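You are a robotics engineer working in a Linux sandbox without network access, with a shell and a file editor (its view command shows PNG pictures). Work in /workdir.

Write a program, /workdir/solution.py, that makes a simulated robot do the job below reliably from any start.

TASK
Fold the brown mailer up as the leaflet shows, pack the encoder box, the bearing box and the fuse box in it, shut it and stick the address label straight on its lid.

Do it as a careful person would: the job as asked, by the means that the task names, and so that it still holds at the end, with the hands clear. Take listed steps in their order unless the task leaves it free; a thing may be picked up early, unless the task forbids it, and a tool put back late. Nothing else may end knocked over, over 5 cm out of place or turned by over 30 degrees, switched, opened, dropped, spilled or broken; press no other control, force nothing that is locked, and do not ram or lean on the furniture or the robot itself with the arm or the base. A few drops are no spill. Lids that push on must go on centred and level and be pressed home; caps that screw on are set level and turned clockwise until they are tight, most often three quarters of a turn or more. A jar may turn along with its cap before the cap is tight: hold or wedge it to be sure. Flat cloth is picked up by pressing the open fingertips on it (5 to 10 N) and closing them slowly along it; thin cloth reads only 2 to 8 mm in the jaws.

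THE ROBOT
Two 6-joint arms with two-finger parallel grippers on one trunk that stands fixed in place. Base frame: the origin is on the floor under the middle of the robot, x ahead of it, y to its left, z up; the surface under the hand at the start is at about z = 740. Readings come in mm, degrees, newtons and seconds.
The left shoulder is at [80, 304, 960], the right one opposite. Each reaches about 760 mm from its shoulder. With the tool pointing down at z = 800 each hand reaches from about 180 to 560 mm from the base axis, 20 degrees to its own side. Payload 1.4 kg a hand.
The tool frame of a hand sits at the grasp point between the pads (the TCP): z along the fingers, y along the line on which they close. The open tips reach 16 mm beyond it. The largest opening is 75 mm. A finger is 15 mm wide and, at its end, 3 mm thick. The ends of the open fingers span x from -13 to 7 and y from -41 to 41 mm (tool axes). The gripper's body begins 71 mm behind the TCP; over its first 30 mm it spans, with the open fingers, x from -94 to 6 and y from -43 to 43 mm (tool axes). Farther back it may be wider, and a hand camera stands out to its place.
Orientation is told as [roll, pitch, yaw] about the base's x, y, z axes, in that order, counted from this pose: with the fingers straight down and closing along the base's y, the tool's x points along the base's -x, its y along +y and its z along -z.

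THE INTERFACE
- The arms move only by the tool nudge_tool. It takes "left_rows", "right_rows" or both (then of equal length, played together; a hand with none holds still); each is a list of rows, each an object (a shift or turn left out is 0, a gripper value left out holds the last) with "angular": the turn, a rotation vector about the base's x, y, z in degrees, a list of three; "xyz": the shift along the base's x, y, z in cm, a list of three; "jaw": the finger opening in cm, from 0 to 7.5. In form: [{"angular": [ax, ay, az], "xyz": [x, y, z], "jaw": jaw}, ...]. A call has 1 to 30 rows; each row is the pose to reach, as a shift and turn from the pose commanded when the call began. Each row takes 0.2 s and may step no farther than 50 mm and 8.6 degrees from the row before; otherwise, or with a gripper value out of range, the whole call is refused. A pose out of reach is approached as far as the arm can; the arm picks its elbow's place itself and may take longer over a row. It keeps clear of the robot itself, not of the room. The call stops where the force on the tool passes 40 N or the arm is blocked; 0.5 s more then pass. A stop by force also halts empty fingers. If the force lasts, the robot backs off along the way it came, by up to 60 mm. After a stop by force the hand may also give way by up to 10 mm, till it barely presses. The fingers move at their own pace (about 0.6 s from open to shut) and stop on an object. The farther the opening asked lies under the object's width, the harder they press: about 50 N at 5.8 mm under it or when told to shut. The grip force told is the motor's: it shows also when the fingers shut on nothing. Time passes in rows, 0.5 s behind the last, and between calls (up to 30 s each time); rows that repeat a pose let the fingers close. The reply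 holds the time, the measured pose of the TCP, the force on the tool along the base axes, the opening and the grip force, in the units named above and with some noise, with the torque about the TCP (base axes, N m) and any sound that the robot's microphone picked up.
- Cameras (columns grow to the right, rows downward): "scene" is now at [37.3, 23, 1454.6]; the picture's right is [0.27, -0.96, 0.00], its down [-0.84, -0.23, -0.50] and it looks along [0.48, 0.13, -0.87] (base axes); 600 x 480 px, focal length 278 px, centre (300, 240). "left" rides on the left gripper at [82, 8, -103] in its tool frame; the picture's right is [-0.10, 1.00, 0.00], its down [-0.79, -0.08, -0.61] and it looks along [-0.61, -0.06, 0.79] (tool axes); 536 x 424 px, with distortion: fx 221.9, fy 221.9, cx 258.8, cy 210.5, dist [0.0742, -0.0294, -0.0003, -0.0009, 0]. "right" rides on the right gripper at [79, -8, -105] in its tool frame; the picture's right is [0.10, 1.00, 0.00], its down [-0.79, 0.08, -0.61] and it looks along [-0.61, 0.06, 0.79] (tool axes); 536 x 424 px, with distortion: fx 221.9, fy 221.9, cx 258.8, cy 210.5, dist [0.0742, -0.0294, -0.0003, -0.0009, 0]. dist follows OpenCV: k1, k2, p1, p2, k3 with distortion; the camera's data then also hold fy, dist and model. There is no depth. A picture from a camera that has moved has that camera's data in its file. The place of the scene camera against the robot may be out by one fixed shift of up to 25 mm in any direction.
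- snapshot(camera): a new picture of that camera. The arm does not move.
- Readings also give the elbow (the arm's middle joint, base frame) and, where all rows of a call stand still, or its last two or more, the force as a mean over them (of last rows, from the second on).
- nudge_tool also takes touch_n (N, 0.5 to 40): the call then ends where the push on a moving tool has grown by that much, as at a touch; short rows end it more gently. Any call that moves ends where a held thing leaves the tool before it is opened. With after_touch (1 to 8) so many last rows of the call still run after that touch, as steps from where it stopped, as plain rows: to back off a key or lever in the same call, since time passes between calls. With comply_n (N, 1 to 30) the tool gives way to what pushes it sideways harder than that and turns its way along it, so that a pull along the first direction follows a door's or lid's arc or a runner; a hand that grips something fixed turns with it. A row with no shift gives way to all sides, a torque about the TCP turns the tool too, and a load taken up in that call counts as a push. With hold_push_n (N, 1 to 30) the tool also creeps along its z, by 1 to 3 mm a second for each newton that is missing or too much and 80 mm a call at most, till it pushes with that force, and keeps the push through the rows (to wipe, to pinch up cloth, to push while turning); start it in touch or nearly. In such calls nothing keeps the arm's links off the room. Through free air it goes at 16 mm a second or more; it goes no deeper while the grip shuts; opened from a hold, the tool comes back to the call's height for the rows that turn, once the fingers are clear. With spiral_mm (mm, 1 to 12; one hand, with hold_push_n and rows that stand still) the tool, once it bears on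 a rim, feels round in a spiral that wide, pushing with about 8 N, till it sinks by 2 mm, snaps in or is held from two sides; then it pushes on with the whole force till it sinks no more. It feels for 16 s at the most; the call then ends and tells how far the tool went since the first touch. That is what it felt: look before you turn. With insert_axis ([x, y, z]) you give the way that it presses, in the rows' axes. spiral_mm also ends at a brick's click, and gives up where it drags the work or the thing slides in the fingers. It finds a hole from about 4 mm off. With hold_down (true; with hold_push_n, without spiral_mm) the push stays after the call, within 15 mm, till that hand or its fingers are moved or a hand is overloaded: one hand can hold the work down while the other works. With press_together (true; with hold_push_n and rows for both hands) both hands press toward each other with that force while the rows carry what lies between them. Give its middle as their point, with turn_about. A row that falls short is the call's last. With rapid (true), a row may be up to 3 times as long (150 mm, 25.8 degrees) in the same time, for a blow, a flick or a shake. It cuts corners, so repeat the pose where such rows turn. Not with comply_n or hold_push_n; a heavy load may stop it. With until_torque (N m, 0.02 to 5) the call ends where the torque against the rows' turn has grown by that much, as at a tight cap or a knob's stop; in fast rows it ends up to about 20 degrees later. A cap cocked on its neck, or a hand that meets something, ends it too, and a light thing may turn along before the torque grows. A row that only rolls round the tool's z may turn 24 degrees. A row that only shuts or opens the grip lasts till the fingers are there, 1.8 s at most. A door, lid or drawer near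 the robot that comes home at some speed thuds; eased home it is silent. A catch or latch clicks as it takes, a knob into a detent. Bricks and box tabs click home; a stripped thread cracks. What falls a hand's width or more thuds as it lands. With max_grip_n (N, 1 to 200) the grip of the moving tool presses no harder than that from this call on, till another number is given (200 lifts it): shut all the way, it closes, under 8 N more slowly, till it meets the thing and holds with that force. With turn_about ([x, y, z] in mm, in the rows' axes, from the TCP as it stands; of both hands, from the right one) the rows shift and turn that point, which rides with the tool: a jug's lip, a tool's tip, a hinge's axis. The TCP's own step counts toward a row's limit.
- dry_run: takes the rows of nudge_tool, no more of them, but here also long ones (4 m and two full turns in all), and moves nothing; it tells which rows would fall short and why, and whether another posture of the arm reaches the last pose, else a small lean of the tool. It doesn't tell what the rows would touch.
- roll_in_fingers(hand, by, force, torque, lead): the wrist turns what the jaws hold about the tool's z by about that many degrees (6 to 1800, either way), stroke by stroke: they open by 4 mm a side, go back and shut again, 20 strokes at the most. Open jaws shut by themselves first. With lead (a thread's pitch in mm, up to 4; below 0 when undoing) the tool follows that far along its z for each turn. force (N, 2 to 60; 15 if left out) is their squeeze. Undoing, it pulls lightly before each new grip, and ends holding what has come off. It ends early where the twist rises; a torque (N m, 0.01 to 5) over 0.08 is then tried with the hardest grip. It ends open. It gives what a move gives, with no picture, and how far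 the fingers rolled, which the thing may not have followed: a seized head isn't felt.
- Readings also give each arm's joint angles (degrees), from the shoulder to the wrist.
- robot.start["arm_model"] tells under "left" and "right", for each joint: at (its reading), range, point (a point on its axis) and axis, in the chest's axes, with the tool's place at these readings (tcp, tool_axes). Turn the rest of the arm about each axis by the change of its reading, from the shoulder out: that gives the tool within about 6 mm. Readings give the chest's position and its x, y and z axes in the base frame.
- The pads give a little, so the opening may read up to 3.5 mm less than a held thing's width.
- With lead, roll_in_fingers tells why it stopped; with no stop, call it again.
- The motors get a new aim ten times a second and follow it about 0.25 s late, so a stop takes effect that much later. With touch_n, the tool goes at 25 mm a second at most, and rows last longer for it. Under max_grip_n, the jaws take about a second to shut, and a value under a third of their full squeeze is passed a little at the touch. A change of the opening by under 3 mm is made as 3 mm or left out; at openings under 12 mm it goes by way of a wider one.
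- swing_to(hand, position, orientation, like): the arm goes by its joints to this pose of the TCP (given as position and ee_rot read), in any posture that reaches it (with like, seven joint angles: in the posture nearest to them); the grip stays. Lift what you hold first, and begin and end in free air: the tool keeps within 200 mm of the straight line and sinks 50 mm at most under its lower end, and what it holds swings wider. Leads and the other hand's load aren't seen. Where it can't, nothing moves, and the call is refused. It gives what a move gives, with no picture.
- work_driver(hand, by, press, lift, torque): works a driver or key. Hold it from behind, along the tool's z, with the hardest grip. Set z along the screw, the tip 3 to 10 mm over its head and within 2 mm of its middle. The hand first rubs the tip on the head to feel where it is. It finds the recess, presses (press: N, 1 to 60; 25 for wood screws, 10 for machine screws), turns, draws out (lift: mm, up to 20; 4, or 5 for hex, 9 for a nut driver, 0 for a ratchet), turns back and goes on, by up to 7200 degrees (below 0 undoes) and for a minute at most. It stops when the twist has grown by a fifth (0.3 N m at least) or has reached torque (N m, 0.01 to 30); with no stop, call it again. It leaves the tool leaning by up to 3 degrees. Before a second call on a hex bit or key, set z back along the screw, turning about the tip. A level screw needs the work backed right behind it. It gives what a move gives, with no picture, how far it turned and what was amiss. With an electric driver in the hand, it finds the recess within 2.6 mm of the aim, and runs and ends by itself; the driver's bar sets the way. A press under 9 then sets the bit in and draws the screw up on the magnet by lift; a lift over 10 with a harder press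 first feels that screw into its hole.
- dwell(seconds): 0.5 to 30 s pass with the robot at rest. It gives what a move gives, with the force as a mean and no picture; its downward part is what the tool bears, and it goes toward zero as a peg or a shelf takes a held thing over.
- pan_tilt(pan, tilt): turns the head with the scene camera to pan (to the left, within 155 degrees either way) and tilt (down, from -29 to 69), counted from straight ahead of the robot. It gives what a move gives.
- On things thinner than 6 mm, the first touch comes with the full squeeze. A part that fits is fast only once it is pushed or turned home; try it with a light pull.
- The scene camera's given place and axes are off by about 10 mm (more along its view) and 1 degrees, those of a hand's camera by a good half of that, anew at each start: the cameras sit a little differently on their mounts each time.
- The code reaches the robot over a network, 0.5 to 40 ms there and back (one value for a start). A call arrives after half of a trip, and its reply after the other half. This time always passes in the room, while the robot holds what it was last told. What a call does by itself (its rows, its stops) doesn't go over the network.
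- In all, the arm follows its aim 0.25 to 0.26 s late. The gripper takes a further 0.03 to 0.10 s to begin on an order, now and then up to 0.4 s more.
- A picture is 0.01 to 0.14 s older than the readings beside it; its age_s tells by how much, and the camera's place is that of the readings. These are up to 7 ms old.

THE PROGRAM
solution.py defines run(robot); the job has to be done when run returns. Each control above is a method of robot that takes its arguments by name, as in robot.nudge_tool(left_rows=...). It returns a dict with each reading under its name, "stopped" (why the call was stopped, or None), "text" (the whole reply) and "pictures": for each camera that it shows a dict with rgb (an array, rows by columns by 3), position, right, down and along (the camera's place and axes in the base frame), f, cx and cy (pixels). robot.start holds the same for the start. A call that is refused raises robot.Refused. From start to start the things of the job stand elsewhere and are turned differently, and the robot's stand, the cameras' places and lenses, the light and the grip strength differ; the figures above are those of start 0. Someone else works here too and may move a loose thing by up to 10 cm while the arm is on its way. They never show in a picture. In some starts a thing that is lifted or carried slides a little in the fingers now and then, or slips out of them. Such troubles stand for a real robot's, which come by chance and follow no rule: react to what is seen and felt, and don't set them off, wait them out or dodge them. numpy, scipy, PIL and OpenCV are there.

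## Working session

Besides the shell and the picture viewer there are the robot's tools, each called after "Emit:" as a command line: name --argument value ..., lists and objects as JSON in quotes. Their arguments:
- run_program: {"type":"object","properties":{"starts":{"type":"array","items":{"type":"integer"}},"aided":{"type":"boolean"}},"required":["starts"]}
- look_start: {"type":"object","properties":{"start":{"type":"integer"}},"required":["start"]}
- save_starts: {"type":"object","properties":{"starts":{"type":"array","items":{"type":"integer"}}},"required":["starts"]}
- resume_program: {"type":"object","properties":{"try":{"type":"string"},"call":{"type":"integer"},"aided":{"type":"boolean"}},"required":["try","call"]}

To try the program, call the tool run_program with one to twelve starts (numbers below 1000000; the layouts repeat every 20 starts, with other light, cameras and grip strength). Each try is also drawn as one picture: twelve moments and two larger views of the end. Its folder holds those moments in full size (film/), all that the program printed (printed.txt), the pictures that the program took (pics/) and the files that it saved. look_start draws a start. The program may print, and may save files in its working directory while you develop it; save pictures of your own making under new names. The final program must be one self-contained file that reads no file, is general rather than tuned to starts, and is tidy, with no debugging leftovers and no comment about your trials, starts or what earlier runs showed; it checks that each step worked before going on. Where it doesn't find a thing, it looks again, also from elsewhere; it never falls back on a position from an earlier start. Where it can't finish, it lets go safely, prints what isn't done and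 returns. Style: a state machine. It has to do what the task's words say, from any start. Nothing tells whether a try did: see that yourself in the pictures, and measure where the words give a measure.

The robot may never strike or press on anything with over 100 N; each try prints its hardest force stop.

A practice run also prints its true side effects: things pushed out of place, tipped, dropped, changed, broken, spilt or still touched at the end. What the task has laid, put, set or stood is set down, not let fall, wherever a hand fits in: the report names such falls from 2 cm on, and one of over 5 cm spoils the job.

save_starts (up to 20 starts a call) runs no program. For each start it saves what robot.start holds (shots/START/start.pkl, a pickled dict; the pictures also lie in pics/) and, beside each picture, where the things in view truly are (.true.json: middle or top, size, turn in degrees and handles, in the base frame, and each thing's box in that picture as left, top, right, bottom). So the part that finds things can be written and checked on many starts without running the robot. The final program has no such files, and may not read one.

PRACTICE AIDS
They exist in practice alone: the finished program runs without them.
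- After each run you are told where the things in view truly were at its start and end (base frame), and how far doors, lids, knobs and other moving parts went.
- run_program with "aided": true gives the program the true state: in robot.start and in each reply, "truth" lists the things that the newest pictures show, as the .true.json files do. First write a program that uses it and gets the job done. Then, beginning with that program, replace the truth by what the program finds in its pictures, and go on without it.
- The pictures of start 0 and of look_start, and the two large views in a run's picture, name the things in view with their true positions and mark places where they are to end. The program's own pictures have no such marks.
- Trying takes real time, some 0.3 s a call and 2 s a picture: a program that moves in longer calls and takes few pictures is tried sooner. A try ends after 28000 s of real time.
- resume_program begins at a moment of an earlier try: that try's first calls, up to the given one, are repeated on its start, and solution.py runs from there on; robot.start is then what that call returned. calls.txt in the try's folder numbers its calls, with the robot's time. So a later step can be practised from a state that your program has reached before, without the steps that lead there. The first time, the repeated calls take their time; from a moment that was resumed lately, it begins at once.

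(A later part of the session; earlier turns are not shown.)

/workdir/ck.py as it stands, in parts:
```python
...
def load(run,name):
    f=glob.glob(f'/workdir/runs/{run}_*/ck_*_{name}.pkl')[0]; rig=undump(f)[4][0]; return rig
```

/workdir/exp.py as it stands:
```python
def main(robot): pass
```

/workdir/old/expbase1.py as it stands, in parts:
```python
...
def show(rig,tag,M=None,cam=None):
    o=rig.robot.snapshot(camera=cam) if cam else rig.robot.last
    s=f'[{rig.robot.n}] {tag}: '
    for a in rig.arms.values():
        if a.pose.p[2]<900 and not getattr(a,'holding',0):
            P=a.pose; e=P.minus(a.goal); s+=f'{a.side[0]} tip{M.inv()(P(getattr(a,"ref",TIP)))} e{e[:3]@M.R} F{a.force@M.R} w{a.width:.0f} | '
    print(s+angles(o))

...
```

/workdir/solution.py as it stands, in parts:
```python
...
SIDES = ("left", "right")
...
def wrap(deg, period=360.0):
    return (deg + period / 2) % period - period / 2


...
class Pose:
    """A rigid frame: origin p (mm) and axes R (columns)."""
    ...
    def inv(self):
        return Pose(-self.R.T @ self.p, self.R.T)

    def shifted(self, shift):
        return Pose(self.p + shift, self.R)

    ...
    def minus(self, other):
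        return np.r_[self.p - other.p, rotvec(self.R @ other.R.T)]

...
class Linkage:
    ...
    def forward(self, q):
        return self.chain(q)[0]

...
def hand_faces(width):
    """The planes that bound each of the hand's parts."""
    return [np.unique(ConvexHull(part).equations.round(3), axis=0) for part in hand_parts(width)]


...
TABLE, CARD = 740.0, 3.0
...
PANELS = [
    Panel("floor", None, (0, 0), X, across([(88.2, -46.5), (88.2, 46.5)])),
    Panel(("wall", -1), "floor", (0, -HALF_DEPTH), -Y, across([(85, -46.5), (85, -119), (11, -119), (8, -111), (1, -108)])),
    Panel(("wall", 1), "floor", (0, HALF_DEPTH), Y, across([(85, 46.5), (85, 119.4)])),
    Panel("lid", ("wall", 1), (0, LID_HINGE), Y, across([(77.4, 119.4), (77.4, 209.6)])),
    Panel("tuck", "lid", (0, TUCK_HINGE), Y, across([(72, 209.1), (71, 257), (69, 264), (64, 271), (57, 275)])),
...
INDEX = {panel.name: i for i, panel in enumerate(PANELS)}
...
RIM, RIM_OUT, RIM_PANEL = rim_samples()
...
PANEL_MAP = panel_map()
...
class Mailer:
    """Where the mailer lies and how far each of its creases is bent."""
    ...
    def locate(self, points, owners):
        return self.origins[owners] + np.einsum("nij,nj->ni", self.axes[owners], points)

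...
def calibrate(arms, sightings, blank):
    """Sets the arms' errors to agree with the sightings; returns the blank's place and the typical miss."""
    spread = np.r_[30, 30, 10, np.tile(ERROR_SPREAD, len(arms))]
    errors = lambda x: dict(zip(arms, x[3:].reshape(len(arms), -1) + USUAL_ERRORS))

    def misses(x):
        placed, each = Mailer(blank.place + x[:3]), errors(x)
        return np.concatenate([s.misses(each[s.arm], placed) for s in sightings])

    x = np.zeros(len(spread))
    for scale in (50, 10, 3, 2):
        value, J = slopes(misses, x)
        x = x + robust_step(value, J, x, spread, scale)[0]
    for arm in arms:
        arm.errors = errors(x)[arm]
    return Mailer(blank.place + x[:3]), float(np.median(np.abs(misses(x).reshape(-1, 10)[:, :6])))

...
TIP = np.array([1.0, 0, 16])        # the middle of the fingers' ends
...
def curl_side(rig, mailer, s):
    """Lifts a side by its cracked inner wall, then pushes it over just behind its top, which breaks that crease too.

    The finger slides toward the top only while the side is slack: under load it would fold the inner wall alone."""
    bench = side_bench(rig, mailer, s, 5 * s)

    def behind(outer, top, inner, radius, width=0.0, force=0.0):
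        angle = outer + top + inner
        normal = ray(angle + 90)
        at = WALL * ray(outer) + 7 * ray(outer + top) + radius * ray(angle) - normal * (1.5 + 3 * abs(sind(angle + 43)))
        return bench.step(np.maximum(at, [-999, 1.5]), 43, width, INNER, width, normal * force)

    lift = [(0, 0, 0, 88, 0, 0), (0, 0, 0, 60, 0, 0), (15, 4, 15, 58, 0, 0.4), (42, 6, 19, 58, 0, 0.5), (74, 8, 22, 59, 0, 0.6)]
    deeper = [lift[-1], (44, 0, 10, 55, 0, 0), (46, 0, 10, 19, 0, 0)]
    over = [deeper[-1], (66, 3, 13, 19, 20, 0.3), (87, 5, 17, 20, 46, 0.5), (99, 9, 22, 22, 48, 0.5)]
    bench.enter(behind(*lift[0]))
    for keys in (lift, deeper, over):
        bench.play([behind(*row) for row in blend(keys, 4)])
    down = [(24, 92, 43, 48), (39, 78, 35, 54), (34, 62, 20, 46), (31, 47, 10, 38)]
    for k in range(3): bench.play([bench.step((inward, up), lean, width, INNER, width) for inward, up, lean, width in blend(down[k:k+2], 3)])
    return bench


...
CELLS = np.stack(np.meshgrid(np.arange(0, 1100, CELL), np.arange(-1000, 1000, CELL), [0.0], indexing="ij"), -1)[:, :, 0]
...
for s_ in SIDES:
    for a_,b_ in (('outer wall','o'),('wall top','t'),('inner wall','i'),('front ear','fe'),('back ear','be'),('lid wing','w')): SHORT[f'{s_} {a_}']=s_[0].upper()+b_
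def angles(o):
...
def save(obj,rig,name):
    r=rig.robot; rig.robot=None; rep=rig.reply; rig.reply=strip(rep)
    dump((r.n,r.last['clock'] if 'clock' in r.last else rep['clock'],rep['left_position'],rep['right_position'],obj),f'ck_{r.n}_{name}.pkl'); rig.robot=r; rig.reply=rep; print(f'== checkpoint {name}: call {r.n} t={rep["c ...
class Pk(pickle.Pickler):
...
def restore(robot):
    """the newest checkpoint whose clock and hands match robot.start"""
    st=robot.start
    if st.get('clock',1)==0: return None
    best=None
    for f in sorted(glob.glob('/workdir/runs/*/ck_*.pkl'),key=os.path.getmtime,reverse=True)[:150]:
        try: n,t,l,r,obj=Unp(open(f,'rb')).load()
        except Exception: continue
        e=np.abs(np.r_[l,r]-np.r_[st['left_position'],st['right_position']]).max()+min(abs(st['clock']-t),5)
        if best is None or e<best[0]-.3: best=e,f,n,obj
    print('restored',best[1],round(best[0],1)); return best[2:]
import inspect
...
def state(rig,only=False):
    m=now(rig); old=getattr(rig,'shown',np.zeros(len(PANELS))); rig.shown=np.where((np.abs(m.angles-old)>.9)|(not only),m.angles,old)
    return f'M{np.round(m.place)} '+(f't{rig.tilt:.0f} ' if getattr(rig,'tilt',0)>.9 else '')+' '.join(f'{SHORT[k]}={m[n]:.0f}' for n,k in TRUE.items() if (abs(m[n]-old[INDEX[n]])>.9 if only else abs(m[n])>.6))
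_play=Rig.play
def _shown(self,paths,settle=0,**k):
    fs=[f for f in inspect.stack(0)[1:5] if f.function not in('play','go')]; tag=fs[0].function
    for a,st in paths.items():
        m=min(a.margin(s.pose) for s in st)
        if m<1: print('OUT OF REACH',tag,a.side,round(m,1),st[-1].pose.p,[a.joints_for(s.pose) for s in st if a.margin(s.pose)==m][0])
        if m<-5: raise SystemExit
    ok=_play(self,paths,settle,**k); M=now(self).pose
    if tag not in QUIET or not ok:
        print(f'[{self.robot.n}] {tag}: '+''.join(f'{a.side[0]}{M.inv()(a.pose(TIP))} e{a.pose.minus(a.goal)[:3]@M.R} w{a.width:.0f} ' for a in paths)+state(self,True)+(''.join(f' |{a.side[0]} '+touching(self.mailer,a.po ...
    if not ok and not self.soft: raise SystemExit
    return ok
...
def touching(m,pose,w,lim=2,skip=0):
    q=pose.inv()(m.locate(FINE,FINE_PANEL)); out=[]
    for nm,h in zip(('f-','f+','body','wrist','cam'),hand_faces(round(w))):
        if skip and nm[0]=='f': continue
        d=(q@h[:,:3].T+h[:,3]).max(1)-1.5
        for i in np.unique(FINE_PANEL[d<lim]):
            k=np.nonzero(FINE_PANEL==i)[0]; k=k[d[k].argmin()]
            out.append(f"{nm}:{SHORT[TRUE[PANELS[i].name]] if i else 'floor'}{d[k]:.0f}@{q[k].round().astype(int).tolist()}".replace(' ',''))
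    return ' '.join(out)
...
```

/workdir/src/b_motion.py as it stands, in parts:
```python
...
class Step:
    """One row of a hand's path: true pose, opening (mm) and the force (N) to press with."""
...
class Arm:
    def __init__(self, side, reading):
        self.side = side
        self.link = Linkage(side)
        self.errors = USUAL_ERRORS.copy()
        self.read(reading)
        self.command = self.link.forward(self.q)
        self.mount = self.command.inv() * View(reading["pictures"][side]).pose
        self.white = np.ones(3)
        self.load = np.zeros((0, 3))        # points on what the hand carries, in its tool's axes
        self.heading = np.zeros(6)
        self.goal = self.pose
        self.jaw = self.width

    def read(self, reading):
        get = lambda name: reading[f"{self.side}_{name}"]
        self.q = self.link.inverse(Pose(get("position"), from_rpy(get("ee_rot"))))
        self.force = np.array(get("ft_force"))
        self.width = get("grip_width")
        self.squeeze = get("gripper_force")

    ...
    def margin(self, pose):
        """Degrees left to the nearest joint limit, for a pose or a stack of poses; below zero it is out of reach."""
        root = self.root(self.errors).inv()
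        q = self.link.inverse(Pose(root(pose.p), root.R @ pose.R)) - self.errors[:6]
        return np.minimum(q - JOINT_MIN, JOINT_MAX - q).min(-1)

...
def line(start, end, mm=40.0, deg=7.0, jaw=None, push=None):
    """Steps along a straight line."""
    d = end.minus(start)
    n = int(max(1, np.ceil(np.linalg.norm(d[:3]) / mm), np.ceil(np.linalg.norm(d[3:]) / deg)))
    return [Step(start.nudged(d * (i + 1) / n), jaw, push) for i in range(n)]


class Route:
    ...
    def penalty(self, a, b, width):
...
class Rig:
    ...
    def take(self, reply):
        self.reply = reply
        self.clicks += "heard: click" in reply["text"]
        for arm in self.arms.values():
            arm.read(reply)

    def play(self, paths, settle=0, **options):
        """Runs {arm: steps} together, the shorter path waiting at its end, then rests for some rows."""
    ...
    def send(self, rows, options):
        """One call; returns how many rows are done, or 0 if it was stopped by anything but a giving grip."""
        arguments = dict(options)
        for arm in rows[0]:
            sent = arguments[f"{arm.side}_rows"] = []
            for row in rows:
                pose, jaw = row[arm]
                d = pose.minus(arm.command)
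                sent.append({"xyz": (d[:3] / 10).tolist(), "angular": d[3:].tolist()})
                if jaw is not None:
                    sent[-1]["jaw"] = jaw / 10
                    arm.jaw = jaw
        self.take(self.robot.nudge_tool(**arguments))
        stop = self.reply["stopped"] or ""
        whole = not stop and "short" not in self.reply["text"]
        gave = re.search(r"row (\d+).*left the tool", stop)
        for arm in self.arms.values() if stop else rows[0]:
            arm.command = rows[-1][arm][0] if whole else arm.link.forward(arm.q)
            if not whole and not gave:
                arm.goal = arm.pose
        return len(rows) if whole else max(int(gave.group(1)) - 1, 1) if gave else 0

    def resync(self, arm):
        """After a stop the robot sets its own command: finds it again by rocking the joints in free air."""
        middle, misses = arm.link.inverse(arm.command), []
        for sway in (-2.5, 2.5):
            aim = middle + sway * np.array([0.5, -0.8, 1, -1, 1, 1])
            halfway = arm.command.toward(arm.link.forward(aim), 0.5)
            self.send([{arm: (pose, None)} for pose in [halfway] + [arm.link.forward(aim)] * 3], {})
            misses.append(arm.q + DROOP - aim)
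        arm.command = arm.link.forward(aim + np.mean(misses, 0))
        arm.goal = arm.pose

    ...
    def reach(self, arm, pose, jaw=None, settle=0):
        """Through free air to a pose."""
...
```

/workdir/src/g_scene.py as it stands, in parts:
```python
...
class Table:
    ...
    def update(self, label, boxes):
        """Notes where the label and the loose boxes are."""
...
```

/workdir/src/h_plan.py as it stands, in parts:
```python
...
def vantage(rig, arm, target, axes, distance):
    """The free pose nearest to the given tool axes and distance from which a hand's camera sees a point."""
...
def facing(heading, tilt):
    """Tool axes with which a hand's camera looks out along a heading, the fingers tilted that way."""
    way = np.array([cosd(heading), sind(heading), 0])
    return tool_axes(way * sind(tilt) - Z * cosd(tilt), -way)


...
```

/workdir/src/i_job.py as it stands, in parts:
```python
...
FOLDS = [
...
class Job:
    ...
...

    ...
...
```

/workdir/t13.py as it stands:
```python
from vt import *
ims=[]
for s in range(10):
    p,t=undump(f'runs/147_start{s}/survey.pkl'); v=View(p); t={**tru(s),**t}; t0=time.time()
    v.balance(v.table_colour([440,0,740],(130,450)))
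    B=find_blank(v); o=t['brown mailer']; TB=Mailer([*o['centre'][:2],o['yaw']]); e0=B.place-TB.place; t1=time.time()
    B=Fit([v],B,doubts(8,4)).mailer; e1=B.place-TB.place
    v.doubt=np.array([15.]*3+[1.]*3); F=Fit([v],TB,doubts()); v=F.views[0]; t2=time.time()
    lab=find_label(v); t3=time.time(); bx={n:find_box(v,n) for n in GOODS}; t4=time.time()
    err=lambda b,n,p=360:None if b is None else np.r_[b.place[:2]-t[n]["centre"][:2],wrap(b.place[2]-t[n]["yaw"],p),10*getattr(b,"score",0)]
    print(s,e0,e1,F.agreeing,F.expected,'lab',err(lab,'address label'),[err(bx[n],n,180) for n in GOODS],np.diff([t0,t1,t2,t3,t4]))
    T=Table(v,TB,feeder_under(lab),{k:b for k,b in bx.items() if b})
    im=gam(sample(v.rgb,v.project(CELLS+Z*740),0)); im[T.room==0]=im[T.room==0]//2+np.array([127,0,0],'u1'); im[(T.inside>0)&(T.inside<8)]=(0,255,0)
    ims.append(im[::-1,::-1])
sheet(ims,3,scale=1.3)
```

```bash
    if len(locked) == 2 and mailer[FRONT] > 70:
        return [WallGrip(rig, arm, front_grip(s)) for arm, s in both]
    if locked:
        return [WallGrip(rig, arm, wall_grip(side, s)) for arm, s in both for side in locked]
    return [FrontPinch(rig, arm, s) for arm, s in both] if mailer[FRONT] > 32 else [Drag(rig)]


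@functools.cache
def neighbours():
    """The pairs of neighbouring PLACES and the way between them."""
    index, pairs = np.arange(len(PLACES)).reshape(PLACES_SHAPE), []
    for offset in np.array(list(np.ndindex(3, 3, 3))[:13]) - 1:
        a, b = index.ravel(), np.roll(index, offset, (0, 1, 2)).ravel()
        near = (np.abs(PLACES[a, :2] - PLACES[b, :2]) <= GRID_STEP[:2]).all(1)
        pairs.append((a[near], b[near], np.full(near.sum(), np.linalg.norm(offset * [15, 15, 25]))))
    return [np.concatenate(column) for column in zip(*pairs)]


def way_to(rig, mailer, goal_cost):
    """The cheapest way to a good place: its whole cost, the first grip and the places along which that leads."""
    grips, count = grips_for(rig, mailer), len(PLACES)
    a, b, length = neighbours()
    risk = shape_cost(rig.table, mailer, PLACES)
    edges = [(np.zeros(1, int), np.ones(1, int), np.full(1, HOPELESS))]
    for layer, grip in enumerate(grips, 1):
        good = grip.works(PLACES)
        both, nodes = good[a] & good[b], np.nonzero(good)[0]
        edges.append((a[both] + layer * count, b[both] + layer * count, (length * (1 + (risk[a] + risk[b]) / 300))[both]))
        edges.append((nodes, nodes + layer * count, np.full(len(nodes), REGRIP / 2)))
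    rows, columns, weights = map(np.concatenate, zip(*edges))
    off = PLACES - mailer.place
    start = np.linalg.norm(np.c_[off[:, :2], wrap(off[:, 2])] / GRID_STEP, axis=1).argmin()
    graph = coo_matrix((weights, (rows, columns)), shape=(count * (len(grips) + 1),) * 2)
    far, before = dijkstra(graph, False, start, return_predecessors=True)
    total = far[:count] + goal_cost + risk
    path = [total.argmin()]
    while path[0] != start:
        path.insert(0, before[path[0]])
    if len(path) < 4:
        return total.min(), None, None
    held = np.array(path[1:1 + [node < count for node in path[1:]].index(True)])
    places = np.vstack([mailer.place, PLACES[held[1:] % count]])
    places[:, 2] = np.unwrap(places[:, 2], period=360)
    for _ in range(3):
        places[1:-1] = (places[:-2] + 2 * places[1:-1] + places[2:]) / 4
    return total.min(), grips[held[0] // count - 1], np.vstack([places[0], blend(places, 2)])
E
cat > src/i_job.py <<'E'

# ------------------------------------------------------------------- the job

class Work:
    """A piece of work on the mailer: the place that suits it, how it is done, how it leaves the creases, and its test.

    An outcome gives (angle, spread) for each crease that changes; mishaps are the outcomes of its known failures."""

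    def __init__(self, name, home, act, outcome=(), done=None, mishaps=()):
        self.name, self.home, self.act, self.done = name, np.array(home, float), act, done
        self.outcome, self.mishaps = dict(outcome), mishaps

    def after(self, mailer, outcome=None):
        outcome = self.outcome if outcome is None else outcome
        return mailer.bent({name: angle for name, (angle, _) in outcome.items() if angle is not None})


def side_works(s):
    name, home = SIDES[s > 0], (405, 85, 90 * s)
    ears = lambda angle, spread: {("ear", s, e): (angle, spread) for e in (-1, 1)}
    chain = lambda *angles: {(part, s): each for part, each in zip(("outer", "top", "inner"), angles)}
    walls = {FRONT: (None, 5), BACK: (None, 5)}
    return [
        Work(f"turn the {name} ears in", home, functools.partial(prepare_side, s=s), {**ears(53, 14), ("inner", s): (14, 6), **walls},
             lambda m: min(m["ear", s, -1], m["ear", s, 1]) >= EAR_TURNED and m["inner", s] >= CRACKED),
        Work(f"roll the {name} side in", home, functools.partial(roll_side, s=s), {**chain((88, 3), (86, 2), (94, 2)), **ears(88, 1), **walls},
             lambda m: m["outer", s] > 80 and m["inner", s] > 80, [{**chain((50, 18), (45, 22), (30, 22)), **ears(58, 8), **walls}])]


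FLAT, OPEN = (375, 55, 0), (375, 50, -50)
FOLDS = [
    Work("crack the tuck flap", FLAT, functools.partial(crack, flap="tuck"), {"tuck": (19, 7)}, lambda m: m["tuck"] > 10),
    Work("crack the front wall", FLAT, functools.partial(crack, flap=FRONT), {FRONT: (17, 7)}, lambda m: m[FRONT] > 10),
    Work("raise the back wall", FLAT, raise_back, {BACK: (58, 12), "lid": (1, 8), "tuck": (None, 5)}, lambda m: m[BACK] > 38,
         [{BACK: (1, 8), "lid": (60, 15), "tuck": (None, 10)}]),
    Work("raise the front wall", FLAT, raise_front, {FRONT: (53, 10), BACK: (None, 3)}, lambda m: m[FRONT] > 38),
    *side_works(-1), *side_works(1),
    Work("set the walls upright", FLAT, set_walls, {FRONT: (87, 6), BACK: (90, 5), "lid": (2, 4)}, lambda m: m[BACK] > 85 and m[FRONT] > 74),
    *[Work(f"fold the {SIDES[s > 0]} wing", (380, 55, -87), functools.partial(fold_wing, s=s),
           {("wing", s): (92, 7), "lid": (0, 7), FRONT: (90, 3)}, lambda m, s=s: m["wing", s] > 85) for s in (1, -1)],
    Work("open the lid", OPEN, open_lid, {"lid": (-38, 10), "tuck": (None, 6)}, lambda m: m["lid"] < -25),
    Work("bend the tuck flap", OPEN, bend_tuck, {"lid": (-57, 7), "tuck": (64, 9)}, lambda m: m["lid"] < -45 and m["tuck"] > 52)]
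SHUT = {"lid": (91, 3), "tuck": (88, 1), ("wing", -1): (89, 1), ("wing", 1): (89, 1)}
WORK_ZONE = np.array([390.0, 50.0])
PACK_LEANS = (18, 15, 22, 26, 30)
CALIBRATION_VIEWS = [(0, 0, 0, 290), (-45, 0, -25, 230), (-100, 15, 0, 290), (-90, -30, -15, 200), (-20, -35, 0, 230),
                     (30, 0, -15, 260), (0, -10, 10, 190)]          # yaw, two tilts and the distance


class Job:
    """A state machine: each state does one thing, checks it and returns the next state."""

    MOST_TRIES = 5

    def __init__(self, robot):
        self.rig = Rig(robot)
        self.state, self.fold_number, self.tries = "survey", 0, collections.Counter()
        self.sightings, self.packed, self.unsure = [], [], {}

    def run(self):
        while self.state != "done":
            step = self.state, self.fold_number, len(self.packed)
            self.tries[step] += 1
            if self.tries[step] > self.MOST_TRIES:
                return self.give_up()
            try:
                self.state = getattr(self, self.state)()
            except (Trouble, self.rig.robot.Refused) as trouble:
                print(f"{self.state}: {trouble}")
                self.recover()
        self.park()
        print("The mailer is folded, packed, shut and labelled.")

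    # ---- states

    def survey(self):
        rig = self.rig
        rig.play({arm: line(arm.goal, parked(arm), jaw=75) for arm in rig.arms.values()})
        rig.take(rig.robot.pan_tilt(pan=0, tilt=(60, 52, 68)[self.tries["survey", 0, 0] % 3 - 1]))
        view = rig.overview()
        rig.white = view.table_colour(np.array([440, 0, TABLE]), (130, 450))
        view.balance(rig.white)
        blank = find_blank(view)
        if not blank:
            raise Trouble("the mailer is not to be seen")
        rig.mailer = Fit([view], blank, doubts(8, 4)).mailer
        self.map_table(view)
        return "calibrate"

    def calibrate(self):
        self.sight_blank()
        self.map_table(self.rig.overview())
        return "clear"

    def clear(self):
        """Puts the boxes that lie in the way, or badly for packing, aside."""
        for name in sorted(GOODS, key=lambda name: np.linalg.norm(self.find_box(name).place[:2] - WORK_ZONE), reverse=True):
            self.put_aside(name)
        return "centre"

    def centre(self):
        """Brings the blank into the arms' best reach and calibrates them once more there."""
        before = self.rig.mailer.place
        self.bring(FOLDS)
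        if np.abs(self.rig.mailer.place - before).max() > 20:
            self.sight_blank()
        return "fold"

    def fold(self):
        work = FOLDS[self.fold_number]
        if not work.done(self.rig.mailer):
            self.perform(FOLDS[self.fold_number:])
        if not work.done(self.rig.mailer):
            raise Trouble(f"failed to {work.name}")
        self.fold_number += 1
        return "fold" if self.fold_number < len(FOLDS) else "pack"

    def pack(self):
        rig, name = self.rig, list(GOODS)[len(self.packed)]
        level = sum(GOODS[other][2] for other in self.packed)
        work = lambda grip: Work("pack", OPEN, functools.partial(pack, grip=grip, width=GOODS[name][1], level=level))
        self.bring([work(box_grip(PACK_LEANS[0], 8)), self.closing()])
        grips = [box_grip(lean, 8) for lean in PACK_LEANS]
        grips = [grip for grip in grips if work_cost(rig, work(grip).act, rig.mailer, rig.mailer.place[None])[0] < HOPELESS]
        if not self.box_poses(self.find_box(name), grips):
            self.put_aside(name)
        grip = self.pick(name, grips)
        self.observe([rig.mailer], [rig.right])
        work(grip).act(rig, rig.mailer)
        self.watch({"lid": 3, "tuck": 2, ("wing", -1): 3, ("wing", 1): 3})
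        if not self.lies_inside(name, level):
            raise Trouble(f"the {name} is not in the mailer")
        self.packed.append(name)
        return "pack" if len(self.packed) < len(GOODS) else "shut"

    def shut(self):
        for s in (-1, 1):
            if self.rig.mailer["wing", s] > 95:
                self.perform([Work("ease the wing", OPEN, functools.partial(ease_wing, s=s), {("wing", s): (89, 6)})])
        self.bring([self.closing()])
        self.perform([Work("shut the lid", OPEN, shut, SHUT, mishaps=[{"lid": (43, 15), "tuck": (57, 15)}])], False)
        if self.rig.mailer["lid"] < 84:
            raise Trouble("the lid is not shut")
        return "label"

    def label(self):
        rig = self.rig
        self.watch(arms=())
        side = self.label_side()
        for _ in range(3):
            label = self.find_label()
            pose = label.pose * label_grip(40, side)
            rig.reach(rig.right, pose.shifted(-70 * pose.R[:, 2]), 36, settle=2)
            seen = find_label(rig.look(rig.right))
            if seen and np.linalg.norm(seen.pose.p - label.pose.p) < 15:
                break
        else:
            raise Trouble("the label is not where it was seen")
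        take_label(rig, seen, side)
        self.observe([rig.mailer], [rig.left])
        lay_label(rig, rig.mailer, side)
        return "smooth"

    def smooth(self):
        self.watch()
        self.park(self.rig.right)
        smooth_label(self.rig, self.rig.mailer)
        return "done"

    # ---- seeing

    def map_table(self, view):
        boxes = {name: box for name in GOODS if (box := find_box(view, name))}
        label = find_label(view)
        if not label:
            raise Trouble("the label is not to be seen")
        self.rig.table = Table(view, self.rig.mailer, label, boxes)

    def sight_blank(self):
        """Calibrates the arms and the scene camera by views of the flat blank."""
        rig, views = self.rig, []
        self.park()
        blank = self.fitted([rig.overview()], [rig.mailer], {}).mailer
        for arm in rig.arms.values():
            s, own = -arm.link.sign, []
            for yaw, roll, pitch, distance in CALIBRATION_VIEWS:
                axes = turn([roll * s, pitch, 0]) @ turn(Z * s * yaw) @ FINGERS_DOWN
                rig.reach(arm, vantage(rig, arm, blank.pose([0, 30, 0]), axes, distance), 75, settle=2)
                own.append(rig.look(arm))
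            self.park(arm)
            if not self.sightings:
                arm.white = np.median([view.table_colour(blank.pose.p, (250, 250)) for view in own], 0)
                for view in own:
                    view.balance(arm.white)
            views += [(arm, view) for view in own]
        overview = rig.overview()
        rig.mailer = self.fitted([overview], [blank], {}).mailer
        if np.abs(rig.mailer.place - blank.place).max() > 4:
            raise Trouble("the mailer was moved meanwhile")
        for doubt in ((12, 4), (4, 1))[bool(self.sightings):]:
            fresh = []
            for arm, view in views:
                view.pose, view.doubt = arm.camera(view.joints, arm.errors), np.repeat(doubt, 3).astype(float)
                fresh.append(Sighting(arm, view, blank))
            fresh = [sighting for sighting in fresh if sighting.sound]
            if min(sum(sighting.arm is arm for sighting in fresh) for arm in rig.arms.values()) < 3:
                raise Trouble("the hands' cameras see too little of the blank")
            blank = calibrate(list(rig.arms.values()), self.sightings + fresh)
        self.sightings += fresh
        overview.doubt = np.repeat((6, 0.4) if rig.head else (15, 1.0), 3)
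        rig.mailer, rig.head = blank, Fit([overview], blank, doubts()).views[0].pose

    def fitted(self, views, guesses, spreads, shift=3.0):
        """The best fit from some guesses; if none suits the pictures, from farther afield."""
        for widen in (1, 12):
            fits = []
            for guess in guesses:
                bent = {panel.name: 0.8 for panel, angle in zip(PANELS, guess.angles) if angle}
                fits.append(Fit(views, guess, doubts(min(shift * widen, 45), min(shift * widen / 2.5, 15), bent | spreads)))
            fit = max(fits, key=lambda fit: fit.merit)
            if fit.agreeing > 0.5 * fit.expected:
                return fit
        if fit.agreeing < 0.3 * fit.expected:
            raise Trouble("the mailer does not look as it should")
        return fit

    def observe(self, guesses, arms, spreads=(), shift=3.0):
        """Finds the mailer anew, and the loose boxes too."""
        rig = self.rig
        overview = rig.overview()
        overview.doubt = np.repeat([3, 0.25], 3)
        self.views = [rig.look(arm) for arm in arms] + [overview]
        rig.mailer = self.fitted(self.views, guesses, dict(spreads), shift).mailer
        boxes = {name: find_box(overview, name, near=box.pose.p) or box for name, box in rig.table.boxes.items()}
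        rig.table.update(rig.table.label, boxes)

    def watch(self, spreads=(), guesses=None, shift=3.0, arms=None):
        """Takes the free hands to where they see the mailer from either side, and observes it."""
        rig = self.rig
        guesses = guesses or [rig.mailer]
        arms = [arm for arm in rig.arms.values() if not len(arm.load)] if arms is None else arms
        middle = guesses[0].locate(CORNERS, CORNER_PANEL).mean(0)
        for arm in sorted(arms, key=lambda arm: arm.goal.p[2]):
            rig.reach(arm, vantage(rig, arm, middle, facing(63 * arm.link.sign, 27), 380), settle=1)
        self.observe(guesses, arms, spreads, shift)

    def search(self, arm, finder, centres):
        """Looks for a thing with the scene camera, then with a hand's from place to place."""
        rig = self.rig
        self.park()
        if found := finder(rig.overview()):
            return found
        for centre in centres:
            heading = np.degrees(np.arctan2(*(centre - arm.link.root[:2])[::-1]))
            rig.reach(arm, vantage(rig, arm, np.r_[centre, TABLE], facing(heading, 5), 300), settle=2)
            if found := finder(rig.look(arm)):
                return found
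        raise Trouble("a thing is nowhere to be seen")

    def find_box(self, name, anew=False):
        table = self.rig.table
        if anew or name not in table.boxes:
            centres = np.array([(x, y) for y in (300, 100, 480) for x in (270, 450, 600)], float)
            table.update(table.label, table.boxes | {name: self.search(self.rig.left, lambda view: find_box(view, name), centres)})
        return table.boxes[name]

    def find_label(self):
        table = self.rig.table
        centres = np.array([(x, y) for y in (-300, -480, -130) for x in (350, 550)], float)
        table.update(self.search(self.rig.right, find_label, centres), table.boxes)
        return table.label

    def lies_inside(self, name, level):
        rig = self.rig
        stack = rig.mailer.pose(STACK + Z * level)
        boxes = [find_box(view, name, stack[2], stack) for view in self.views]
        if not any(boxes):
            rig.reach(rig.left, vantage(rig, rig.left, stack, facing(rig.mailer.place[2], -5), 260), settle=2)
            boxes = [find_box(rig.look(rig.left), name, stack[2], stack)]
        return any(box and (np.abs(rig.mailer.pose.inv()(box.pose.p)[:2]) < (55, 30)).all() for box in boxes)

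    # ---- moving things

    def park(self, *arms):
        for arm in arms or self.rig.arms.values():
            if np.linalg.norm(arm.goal.p - parked(arm).p) > 30:
                self.rig.reach(arm, parked(arm))

    def place_cost(self, works, places):
        """How badly places suit the first work, and a little how they suit those that could follow there."""
        rig, first, mailer = self.rig, works[0], self.rig.mailer
        off = places - first.home
        near = np.abs(wrap(off[:, 2])) < 36
        cost = np.where(near, 1.5 * np.linalg.norm(off[:, :2], axis=1) + 10 * np.abs(wrap(off[:, 2])), 10 * HOPELESS)
        for work in works:
            if abs(work.home[2] - first.home[2]) > 10:
                break
            more = work_cost(rig, work.act, mailer, places[near])
            mailer = work.after(mailer)
            more += shape_cost(rig.table, mailer, places[near])
            cost[near] += more if work is first else np.minimum(more, 2 * REGRIP)
        return cost

    def bring(self, works):
        """Moves the mailer, grip by grip, to where the works go well."""
        rig = self.rig
        for _ in range(12):
            mailer = rig.mailer
            here = (self.place_cost(works, mailer.place[None]) + shape_cost(rig.table, mailer, mailer.place[None]))[0]
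            if here < 2 * REGRIP:
                return
            cost, grip, places = way_to(rig, mailer, self.place_cost(works, PLACES))
            if not grip or here < cost + REGRIP / 2:
                if here >= HOPELESS:
                    raise Trouble(f"there is no place to {works[0].name}")
                return
            if isinstance(grip, WallGrip):
                self.park(rig.other(grip.arm))
            rig.mailer = Mailer(grip.slide(mailer, places), mailer.angles)
            self.watch({FRONT: 6, BACK: 5} if mailer[FRONT] > 32 else {}, shift=10)
        raise Trouble("the mailer does not come into place")

    def perform(self, works, move=True):
        """Does the first of some works where it goes well, and sees how it came out."""
        rig, work = self.rig, works[0]
        if move:
            self.bring(works)
        sketch, before = Sketch(work.act, rig.mailer), rig.mailer
        side, pose, jaw = sketch.first
        arm = rig.arms[side]
        if not getattr(sketch, rig.other(arm).side).steps:
            self.park(rig.other(arm))
        rig.reach(arm, pose, jaw, settle=1)
        self.observe([before], [arm])
        if np.abs(rig.mailer.place - before.place).max() > 8:
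            raise Trouble("the mailer has been moved")
        before, outcomes = rig.mailer, [work.outcome, *work.mishaps]
        guesses = [work.after(before, outcome) for outcome in outcomes] + [before]
        spreads = {name: spread for outcome in outcomes[::-1] for name, (_, spread) in outcome.items()}
        self.unsure = guesses, spreads
        work.act(rig, before)
        rig.mailer = guesses[0]
        self.watch(spreads, guesses, 6)
        self.unsure = None

    def box_poses(self, box, grips):
        """The grips by which the left hand can lift a box, each with the tool's pose."""
        arm, ends = self.rig.left, (box.pose, box.pose * Pose(R=turn(Z * 180)))
        poses = [(grip, end * grip) for grip in grips for end in ends]
        return [(grip, pose) for grip, pose in poses
                if min(arm.margin(pose), arm.margin(pose.shifted(45 * Z))) > 3 and trunk_gap(pose(BULK)) > 0]

    def pick(self, name, grips):
        """Lifts a box, after a close look at it, by the first of some grips that can; returns the grip."""
        rig, arm = self.rig, self.rig.left
        for _ in range(4):
            box = self.find_box(name)
            if not (poses := self.box_poses(box, grips)):
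                break
            grip, pose = poses[0]
            rig.reach(arm, pose.shifted(55 * Z - 25 * pose.R[:, 2]), 75, settle=2)
            seen = find_box(rig.look(arm), name, near=box.pose.p)
            if not seen:
                self.find_box(name, True)
                continue
            others = {other: each for other, each in rig.table.boxes.items() if other != name}
            rig.table.update(rig.table.label, others | {name: seen})
            if np.linalg.norm(seen.pose.p - box.pose.p) < 15 and (poses := self.box_poses(seen, [grip])):
                rig.table.update(rig.table.label, others)
                take_box(rig, seen, min((each for _, each in poses), key=lambda each: np.linalg.norm(each.minus(pose))))
                return grip
        raise Trouble(f"the {name} cannot be taken")

    def spot_for(self, name):
        """The best place for a box to wait, and by how much it beats the box's own."""
        rig, box = self.rig, self.find_box(name)
        spots = np.mgrid[250:640:15, 150:620:15].reshape(2, -1).T.astype(float)
        places = np.c_[spots, np.degrees(np.arctan2(*(spots - rig.left.link.root[:2]).T[::-1]))]
        places = np.vstack([box.place, box.place + [0, 0, 180], places])
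        grip = box_grip(PACK_LEANS[0], 8).shifted(Z * TABLE)
        rim = placed(places, Block(box.size + [0, 30, 0], (0, 0, 0)).corners[::2])
        boxes = rig.table.boxes
        rig.table.update(rig.table.label, {other: each for other, each in boxes.items() if other != name})
        rim = np.concatenate([rim, (rim[:, :, None] / 2 + rim[:, None] / 2).reshape(len(places), -1, 3)], 1)
        room = rig.table.clearance(rim).min(1)
        rig.table.update(rig.table.label, boxes)
        off_card = cdist(places[:, :2], rig.mailer.locate(SKIN, SKIN_PANEL)[:, :2]).min(1) - 60
        spare = reach_left(rig.left, [grip, grip.shifted(80 * Z)], places)
        cost = (np.maximum(390 - np.linalg.norm(places[:, :2] - WORK_ZONE, axis=1), 0) + 300 * shortfall(spare - 3, 6)
                + 300 * shortfall(rig.table.support(rim).min(1), 20))
        cost[2:] += 300 * (shortfall(room, 20) + shortfall(off_card, 20))[2:] + 40
        return places[2 + cost[2:].argmin()], cost[:2].min() - cost[2:].min()

    def put_aside(self, name):
        rig = self.rig
        place, gain = self.spot_for(name)
        if gain > 0:
            spot = Block(GOODS[name], place)
            grips = [box_grip(lean, 5) for lean in (10, 0, 20, -10, 30, -20, 38, -30, -38, 45)]
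            grip = self.pick(name, [grip for grip in grips if self.box_poses(spot, [grip])])
            pose = self.box_poses(spot, [grip])[0][1]
            rig.reach(rig.left, pose.shifted(45 * Z))
            leave_box(rig, pose.shifted(-3 * Z), spot.size[1], 16, 55)
            rig.table.update(rig.table.label, rig.table.boxes | {name: spot})

    def label_side(self):
        """The side of the right hand's camera with which it can both take and lay the label."""
        rig = self.rig

        def cost(side):
            pose = rig.table.label.pose * label_grip(40, side)
            spare = min(rig.right.margin(pose), rig.right.margin(pose.shifted(-70 * pose.R[:, 2])))
            laying = functools.partial(lay_label, camera_side=side)
            return work_cost(rig, laying, rig.mailer, rig.mailer.place[None])[0] + 4000 * shortfall(spare, 7)

        return min((-1, 1), key=cost)

    def closing(self):
        """All that is done once the mailer is shut and can no longer be moved."""
        side = self.label_side()

        def act(rig, mailer):
            shut(rig, mailer)
            lay_label(rig, mailer, side)
            smooth_label(rig, mailer)

        return Work("shut and label it", OPEN, act)

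    # ---- when things go wrong

    def recover(self):
        """Frees the hands and finds the mailer again."""
        rig = self.rig
        for arm in rig.arms.values():
            arm.goal = arm.pose
        raise SystemExit

    def give_up(self):
        print("Not done:", self.state)


def run(robot):
    Job(robot).run()
E
echo ok
```

```text
ok
```

```bash
cd /workdir; df -h . | tail -1; du -sh runs; ls runs/146_start4/pics | head -5; python3 - <<'E'
s=open('src/i_job.py').read()
a=s.index('    def recover(self)'); b=s.index('    def give_up')
s=s[:a]+'''    def free_hands(self):
        """Lets go of the mailer and draws the hands back from it."""
        rig = self.rig
        for arm in rig.arms.values():
            pose = arm.pose
            if pose.p[2] < TABLE + 190:
                width = None if len(arm.load) else min(arm.width + 20 * (arm.width > 0.3), 75)
                back = pose.shifted(45 * Z - 25 * pose.R[:, 2])
                with contextlib.suppress(Trouble, rig.robot.Refused):
                    rig.play({arm: [Step(pose, width)] * 2 + line(pose, back, mm=12)}, **({} if len(arm.load) else {"max_grip_n": 200}))

    def recover(self):
        """Frees the hands and finds the mailer again."""
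        if self.rig.head:
            self.free_hands()
            guesses, spreads = self.unsure or ([self.rig.mailer], {})
            with contextlib.suppress(Trouble, self.rig.robot.Refused):
                self.watch(spreads, guesses, 12)
                self.unsure = None

'''+s[b:]
s=s.replace('''            rig.reach(arm, vantage(rig, arm, middle, facing(63 * arm.link.sign, 27), 380), settle=1)
''','''            rig.reach(arm, vantage(rig, arm, middle, facing(63 * arm.link.sign, 27), 380), settle=1)
            if arm.stopped:
                rig.resync(arm)
''').replace("self.sightings, self.packed, self.unsure = [], [], {}","self.sightings, self.packed, self.unsure = [], [], None")
open('src/i_job.py','w').write(s)
s=open('src/b_motion.py').read()
s=s.replace("        self.heading = np.zeros(6)\n","        self.heading, self.stopped = np.zeros(6), False\n")
s=s.replace("            if not whole and not gave:\n","            arm.stopped |= not whole\n            if not whole and not gave:\n")
s=s.replace('''        arm.command = arm.link.forward(aim + np.mean(misses, 0))
        arm.goal = arm.pose''','''        arm.command = arm.link.forward(aim + np.mean(misses, 0))
        arm.goal, arm.stopped = arm.pose, False''')
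open('src/b_motion.py','w').write(s)
E
cat > src/dev.py <<'E'

import pickle, os, glob, gzip, inspect, time, traceback, sys
np.set_printoptions(precision=1, suppress=True, linewidth=220)
def truth(o): return {t['name'].replace('brown mailer ',''):t for t in o.get('truth',[])}
SHORT={'front wall':'F','back wall':'B','lid':'Lid','tuck flap':'T'}
for s_ in SIDES:
    for a_,b_ in (('outer wall','o'),('wall top','t'),('inner wall','i'),('front ear','fe'),('back ear','be'),('lid wing','w')): SHORT[f'{s_} {a_}']=s_[0].upper()+b_
TRUE={('wall',-1):'front wall',('wall',1):'back wall','lid':'lid','tuck':'tuck flap'}
for s_,n_ in((-1,'left'),(1,'right')): TRUE.update({('outer',s_):n_+' outer wall',('top',s_):n_+' wall top',('inner',s_):n_+' inner wall',('ear',s_,-1):n_+' front ear',('ear',s_,1):n_+' back ear',('wing',s_):n_+' lid wing'})
LOG=[None]; DEV=dict(stop=None,touch=False,abort=False,hook=None)
def log(*a):
    if LOG[0]: print(*a,file=LOG[0],flush=True)
def say(*a): print(*a); log(*a)
class Counting:
    def __init__(s,robot,n=0): s._r=robot; s.n=n; s.start=robot.start; s.Refused=robot.Refused; s.last=robot.start; s.T=truth(robot.start); s.clock=robot.start['clock']
    def __getattr__(s,name):
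        f=getattr(s._r,name)
        def call(**k):
            s.n+=1
            try: o=f(**k)
            except s.Refused as e: log('   REFUSED',s.n,str(e)[:200]); raise
            s.last=o; s.T.update(truth(o)); s.clock=o.get('clock',s.clock)
            for ln in o['text'].split('\n'):
                if any(w in ln.lower() for w in('sound','click','thud','heard')): log('   SOUND',s.n,ln[:100])
                if 'short' in ln: log('   SHORT',s.n,ln[:160])
            if o.get('stopped'): log('   STOP',s.n,o['stopped'][:160])
            return o
        return call
def true_mailer(rig):
    t=rig.robot.T
    if 'brown mailer' not in t: return None
    m=t['brown mailer']; A=np.zeros(len(PANELS))
    for n,k in TRUE.items():
        if k in t: A[INDEX[n]]=t[k]['now']
    M=Mailer([*m['centre'][:2],m['yaw']],A); M.tilt=m['tilt']; return M
def shape(m,old=None): return f'M{np.round(m.place)} '+(f't{m.tilt:.0f} ' if getattr(m,'tilt',0)>.9 else '')+' '.join(f'{SHORT[k]}={m[n]:.0f}' for n,k in TRUE.items() if abs(m[n]-(old[n] if old else 0))>.9)
class Pk(pickle.Pickler):
    def persistent_id(s,o):
        if isinstance(o,Counting): return 'ROBOT'
        return o.__name__ if isinstance(o,type) and globals().get(o.__name__) is o and o.__module__==Pose.__module__ else None
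    def reducer_override(s,o):
        if isinstance(o,View):
            d={k:v for k,v in vars(o).items() if not(isinstance(v,np.ndarray) and v.size>999)}; d['mask']=np.packbits(o.open>0,axis=1) if hasattr(o,'open') else None
            return object.__new__,(View,),d
        if isinstance(o,np.ndarray) and o.shape==CELLS.shape[:2]: return np.asarray,(np.round(o).astype('i2').tolist(),'f4')
        return NotImplemented
class Unp(pickle.Unpickler):
    def persistent_load(s,n): return None if n=='ROBOT' else globals()[n]
def dump(o,f):
    with gzip.open(f,'wb',1) as h: Pk(h).dump(o)
def undump(f):
    try: return Unp(gzip.open(f,'rb')).load()
    except gzip.BadGzipFile: return Unp(open(f,'rb')).load()
def checkpoint(job,name):
    rig=job.rig; r=rig.robot; rig.reply={k:v for k,v in rig.reply.items() if k!='pictures'}; p=rig.reply
    dump((job,r.T),f'ck_{r.n}_{name}.pkl'); print(r.n,name,r.clock,*p['left_position'],*p['right_position'],file=open('cks.txt','a'))
def restore(robot):
    st=robot.start; best=None
    for f in sorted(glob.glob('/workdir/runs/*/cks.txt'),key=os.path.getmtime,reverse=True)[:40]:
        for ln in open(f):
            w=ln.split(); e=np.abs(np.array(w[3:],float)-np.r_[st['left_position'],st['right_position']]).max()+min(abs(st['clock']-float(w[2])),5)/3
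            if best is None or e<best[0]-.1: best=e,os.path.dirname(f)+f'/ck_{w[0]}_{w[1]}.pkl',int(w[0])
    print('restored',best[1],round(best[0],1)); job,T=undump(best[1]); r=Counting(robot,best[2]); r.T={**T,**r.T}; job.rig.robot=r; job.rig.take(st); job.tries.clear(); return job
_g=np.array([(u,v,-1.5) for u in np.arange(-243,244,5.) for v in np.arange(-119,276,5.)]); _o=PANEL_MAP[((_g[:,1]+300)*2).astype(int),((_g[:,0]+300)*2).astype(int)]
FINE,FINE_PANEL=np.vstack([_g[_o>=0],RIM]),np.r_[_o[_o>=0],RIM_PANEL]
def touching(m,pose,w,lim=2):
    q=pose.inv()(m.locate(FINE,FINE_PANEL)); out=[]
    for nm,h in zip(('f-','f+','body','wrist','cam'),hand_faces(round(w))):
        d=(q@h[:,:3].T+h[:,3]).max(1)-1.5
        for i in np.unique(FINE_PANEL[d<lim]):
            k=np.nonzero(FINE_PANEL==i)[0]; k=k[d[k].argmin()]
            out.append(f"{nm}:{SHORT[TRUE[PANELS[i].name]] if i else 'floor'}{d[k]:.0f}"+(f"@{q[k].round().astype(int).tolist()}".replace(' ','') if nm[0]=='f' and q[k][2]<5 else ''))
    return ' '.join(out)
def wrapped(cls,name):
    def deco(f):
        old=getattr(cls,name); setattr(cls,name,lambda self,*a,**k:f(old,self,*a,**k))
    return deco
@wrapped(Rig,'play')
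def _(old,rig,paths,settle=0,**k):
    f=sys._getframe(2)
    while f.f_code.co_name in('play','go','<lambda>','_'): f=f.f_back
    tag=f.f_code.co_name+('<'+f.f_back.f_code.co_name if f.f_code.co_name in('reach','press','let_go') else '')
    low=min(a.margin(s.pose) for a,st in paths.items() for s in st)
    try: old(rig,paths,settle,**k)
    finally:
        t=true_mailer(rig); m=rig.mailer
        if m:
            here=Mailer(m.place+(t.place-rig.t0.place),t.angles) if t and getattr(rig,'t0',None) else m
            shown=getattr(rig,'shown',None); changed=t and (shown is None or np.abs(np.r_[t.place-shown.place,t.angles-shown.angles]).max()>.95)
            if not tag.startswith('reach') or changed or low<0:
                log(f' [{rig.robot.n}] {tag}: '+''.join(f'{a.side[0]}{here.pose.inv()(a.pose(TIP)).round().astype(int).tolist()} e{(a.pose.minus(a.goal)[:3]@m.pose.R).round().astype(int).tolist()} w{a.width:.1f} '.replace(', ',',') for a in paths)+(f'LOW{low:.0f} ' if low<0 else '')+(shape(t,shown) if changed else '')+(''.join(f' |{a.side[0]} '+touching(here,a.pose,a.width) for a in paths) if t else ''))
            if changed: rig.shown=t
@wrapped(Rig,'look')
def _(old,rig,arm):
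    v=old(rig,arm); v.pic=f'{rig.robot.n}_{arm.side}'; v.white=arm.white; return v
@wrapped(Rig,'overview')
def _(old,rig):
    v=old(rig); v.pic=f'{rig.robot.n}_scene'; v.white=rig.white; return v
@wrapped(Rig,'resync')
def _(old,rig,arm):
    old(rig,arm); log('   resync',arm.side)
@wrapped(Route,'__init__')
def _(old,r,arm,start,end,w,w2,*a):
    old(r,arm,start,end,w,w2,*a); p=[r.penalty(x,y,w2 if i else w) for i,(x,y) in enumerate(zip(r.poses,r.poses[1:]))]
    if max(p)>0 or r.ends[1][2]<0: log('   ROUTE',arm.side,'penalty',np.round(p),'ends',np.round([e[2] for e in r.ends]))
@wrapped(Job,'fitted')
def _(old,job,views,guesses,spreads,shift=3.0):
    rig=job.rig; t=true_mailer(rig); dump((views,guesses,spreads,shift,t),f'fit_{rig.robot.n}.pkl'); fit=old(job,views,guesses,spreads,shift); m=fit.mailer
    if t:
        d=m.place-t.place; d[2]=wrap(d[2]); rig.t0=Mailer(t.place+0,t.angles); rig.t0.place[2]=m.place[2]-d[2]; rig.t0.place[2]=t.place[2]
        log(f' [{rig.robot.n}] SEE {len(views)}v {fit.agreeing}/{fit.expected} d{d} '+' '.join(f'{SHORT[k]}={m[n]:.0f}/{t[n]:.0f}'+'!'*int(abs(m[n]-t[n])>4) for n,k in TRUE.items() if abs(m[n]-t[n])>2 or (n in spreads and spreads[n]>5)))
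    else: log(f' [{rig.robot.n}] SEE {len(views)}v {fit.agreeing}/{fit.expected} {shape(m)}')
    return fit
@wrapped(Job,'sight_blank')
def _(old,job):
    old(job); t=true_mailer(job.rig); log('   cal miss',np.array([s.miss for s in job.sightings]),'blank',job.rig.mailer.place,t and t.place)
    for a in job.rig.arms.values(): log('   ',a.errors)
_way=way_to
def way_to(rig,m,goal):
    c,g,p=_way(rig,m,goal); log(f'   WAY cost {c:.0f} best goal {goal.min():.0f}@{PLACES[goal.argmin()]}',g and (type(g).__name__,getattr(g,'arm',rig.left).side,getattr(g,'pose',Pose()).p),g and p[-1]); return c,g,p
_fb=find_box
def find_box(view,name,level=TABLE,near=None):
    b=_fb(view,name,level,near)
    if 'scene' not in getattr(view,'pic','scene') and JOB:
        t=JOB[0].rig.robot.T.get(name); log('   box',view.pic,name,b and (b.place,round(b.score,2)),t and (t['centre'],t['yaw'],t['tilt']))
    return b
JOB=[]
for _n in [n for n in STATES]:
    def _mk(n):
        @wrapped(Job,n)
        def _(old,job):
            name=n+(str(job.fold_number) if n=='fold' else str(len(job.packed)) if n=='pack' else ''); r=job.rig.robot
            if r.n: checkpoint(job,name)
            t=true_mailer(job.rig); log(f'== {name} {FOLDS[job.fold_number].name if n=="fold" else ""} call {r.n} t={r.clock:.0f} real={time.time()-T0[0]:.0f} {t and shape(t)}')
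            if DEV['stop'] and name==DEV['stop']: raise SystemExit
            try: return old(job)
            except (Trouble,r.Refused) as e:
                log('!! TROUBLE',name,e)
                if DEV['abort']: print('TROUBLE',name,e); raise SystemExit
                raise
    _mk(_n)
T0=[0]
def run(robot):
    LOG[0]=open('log.txt','w'); T0[0]=time.time()
    job=Job(Counting(robot)) if robot.start['clock']==0 else restore(robot); JOB.append(job)
    try:
        if DEV['hook']: DEV['hook'](job)
        job.run()
    except SystemExit: pass
    except Exception: say(traceback.format_exc()[-900:])
    t=true_mailer(job.rig); say('END',job.state,job.fold_number,len(job.packed),f't={job.rig.robot.clock:.0f}',t and shape(t))
E
python3 - <<'E'
s=open('/workdir/src/i_job.py').read()
s=s.replace('''

class Job:''','''
STATES = ("survey", "calibrate", "clear", "centre", "fold", "pack", "shut", "label", "smooth")


class Job:''')
open('/workdir/src/i_job.py','w').write(s)
E
cat > mk.sh <<'E'
#!/bin/bash
cd /workdir; cat src/[a-z]_*.py src/dev.py ${1:-exp.py} > solution.py; python3 -m py_compile solution.py
E
echo "DEV.update(stop='fold4')" > exp.py; ./mk.sh; python3 t13.py 2>&1 | tail -3
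```

```text
/dev/vda        252G  2.5G   79G   4% /
914M	runs
455_scene.json
455_scene.png
462_right.json
462_right.png
463_scene.json
    im=gam(sample(v.rgb,v.project(CELLS+Z*740),0)); im[T.room==0]=im[T.room==0]//2+np.array([127,0,0],'u1'); im[(T.inside>0)&(T.inside<8)]=(0,255,0)
                                                                     ^^^^^^
AttributeError: 'Table' object has no attribute 'room'
```

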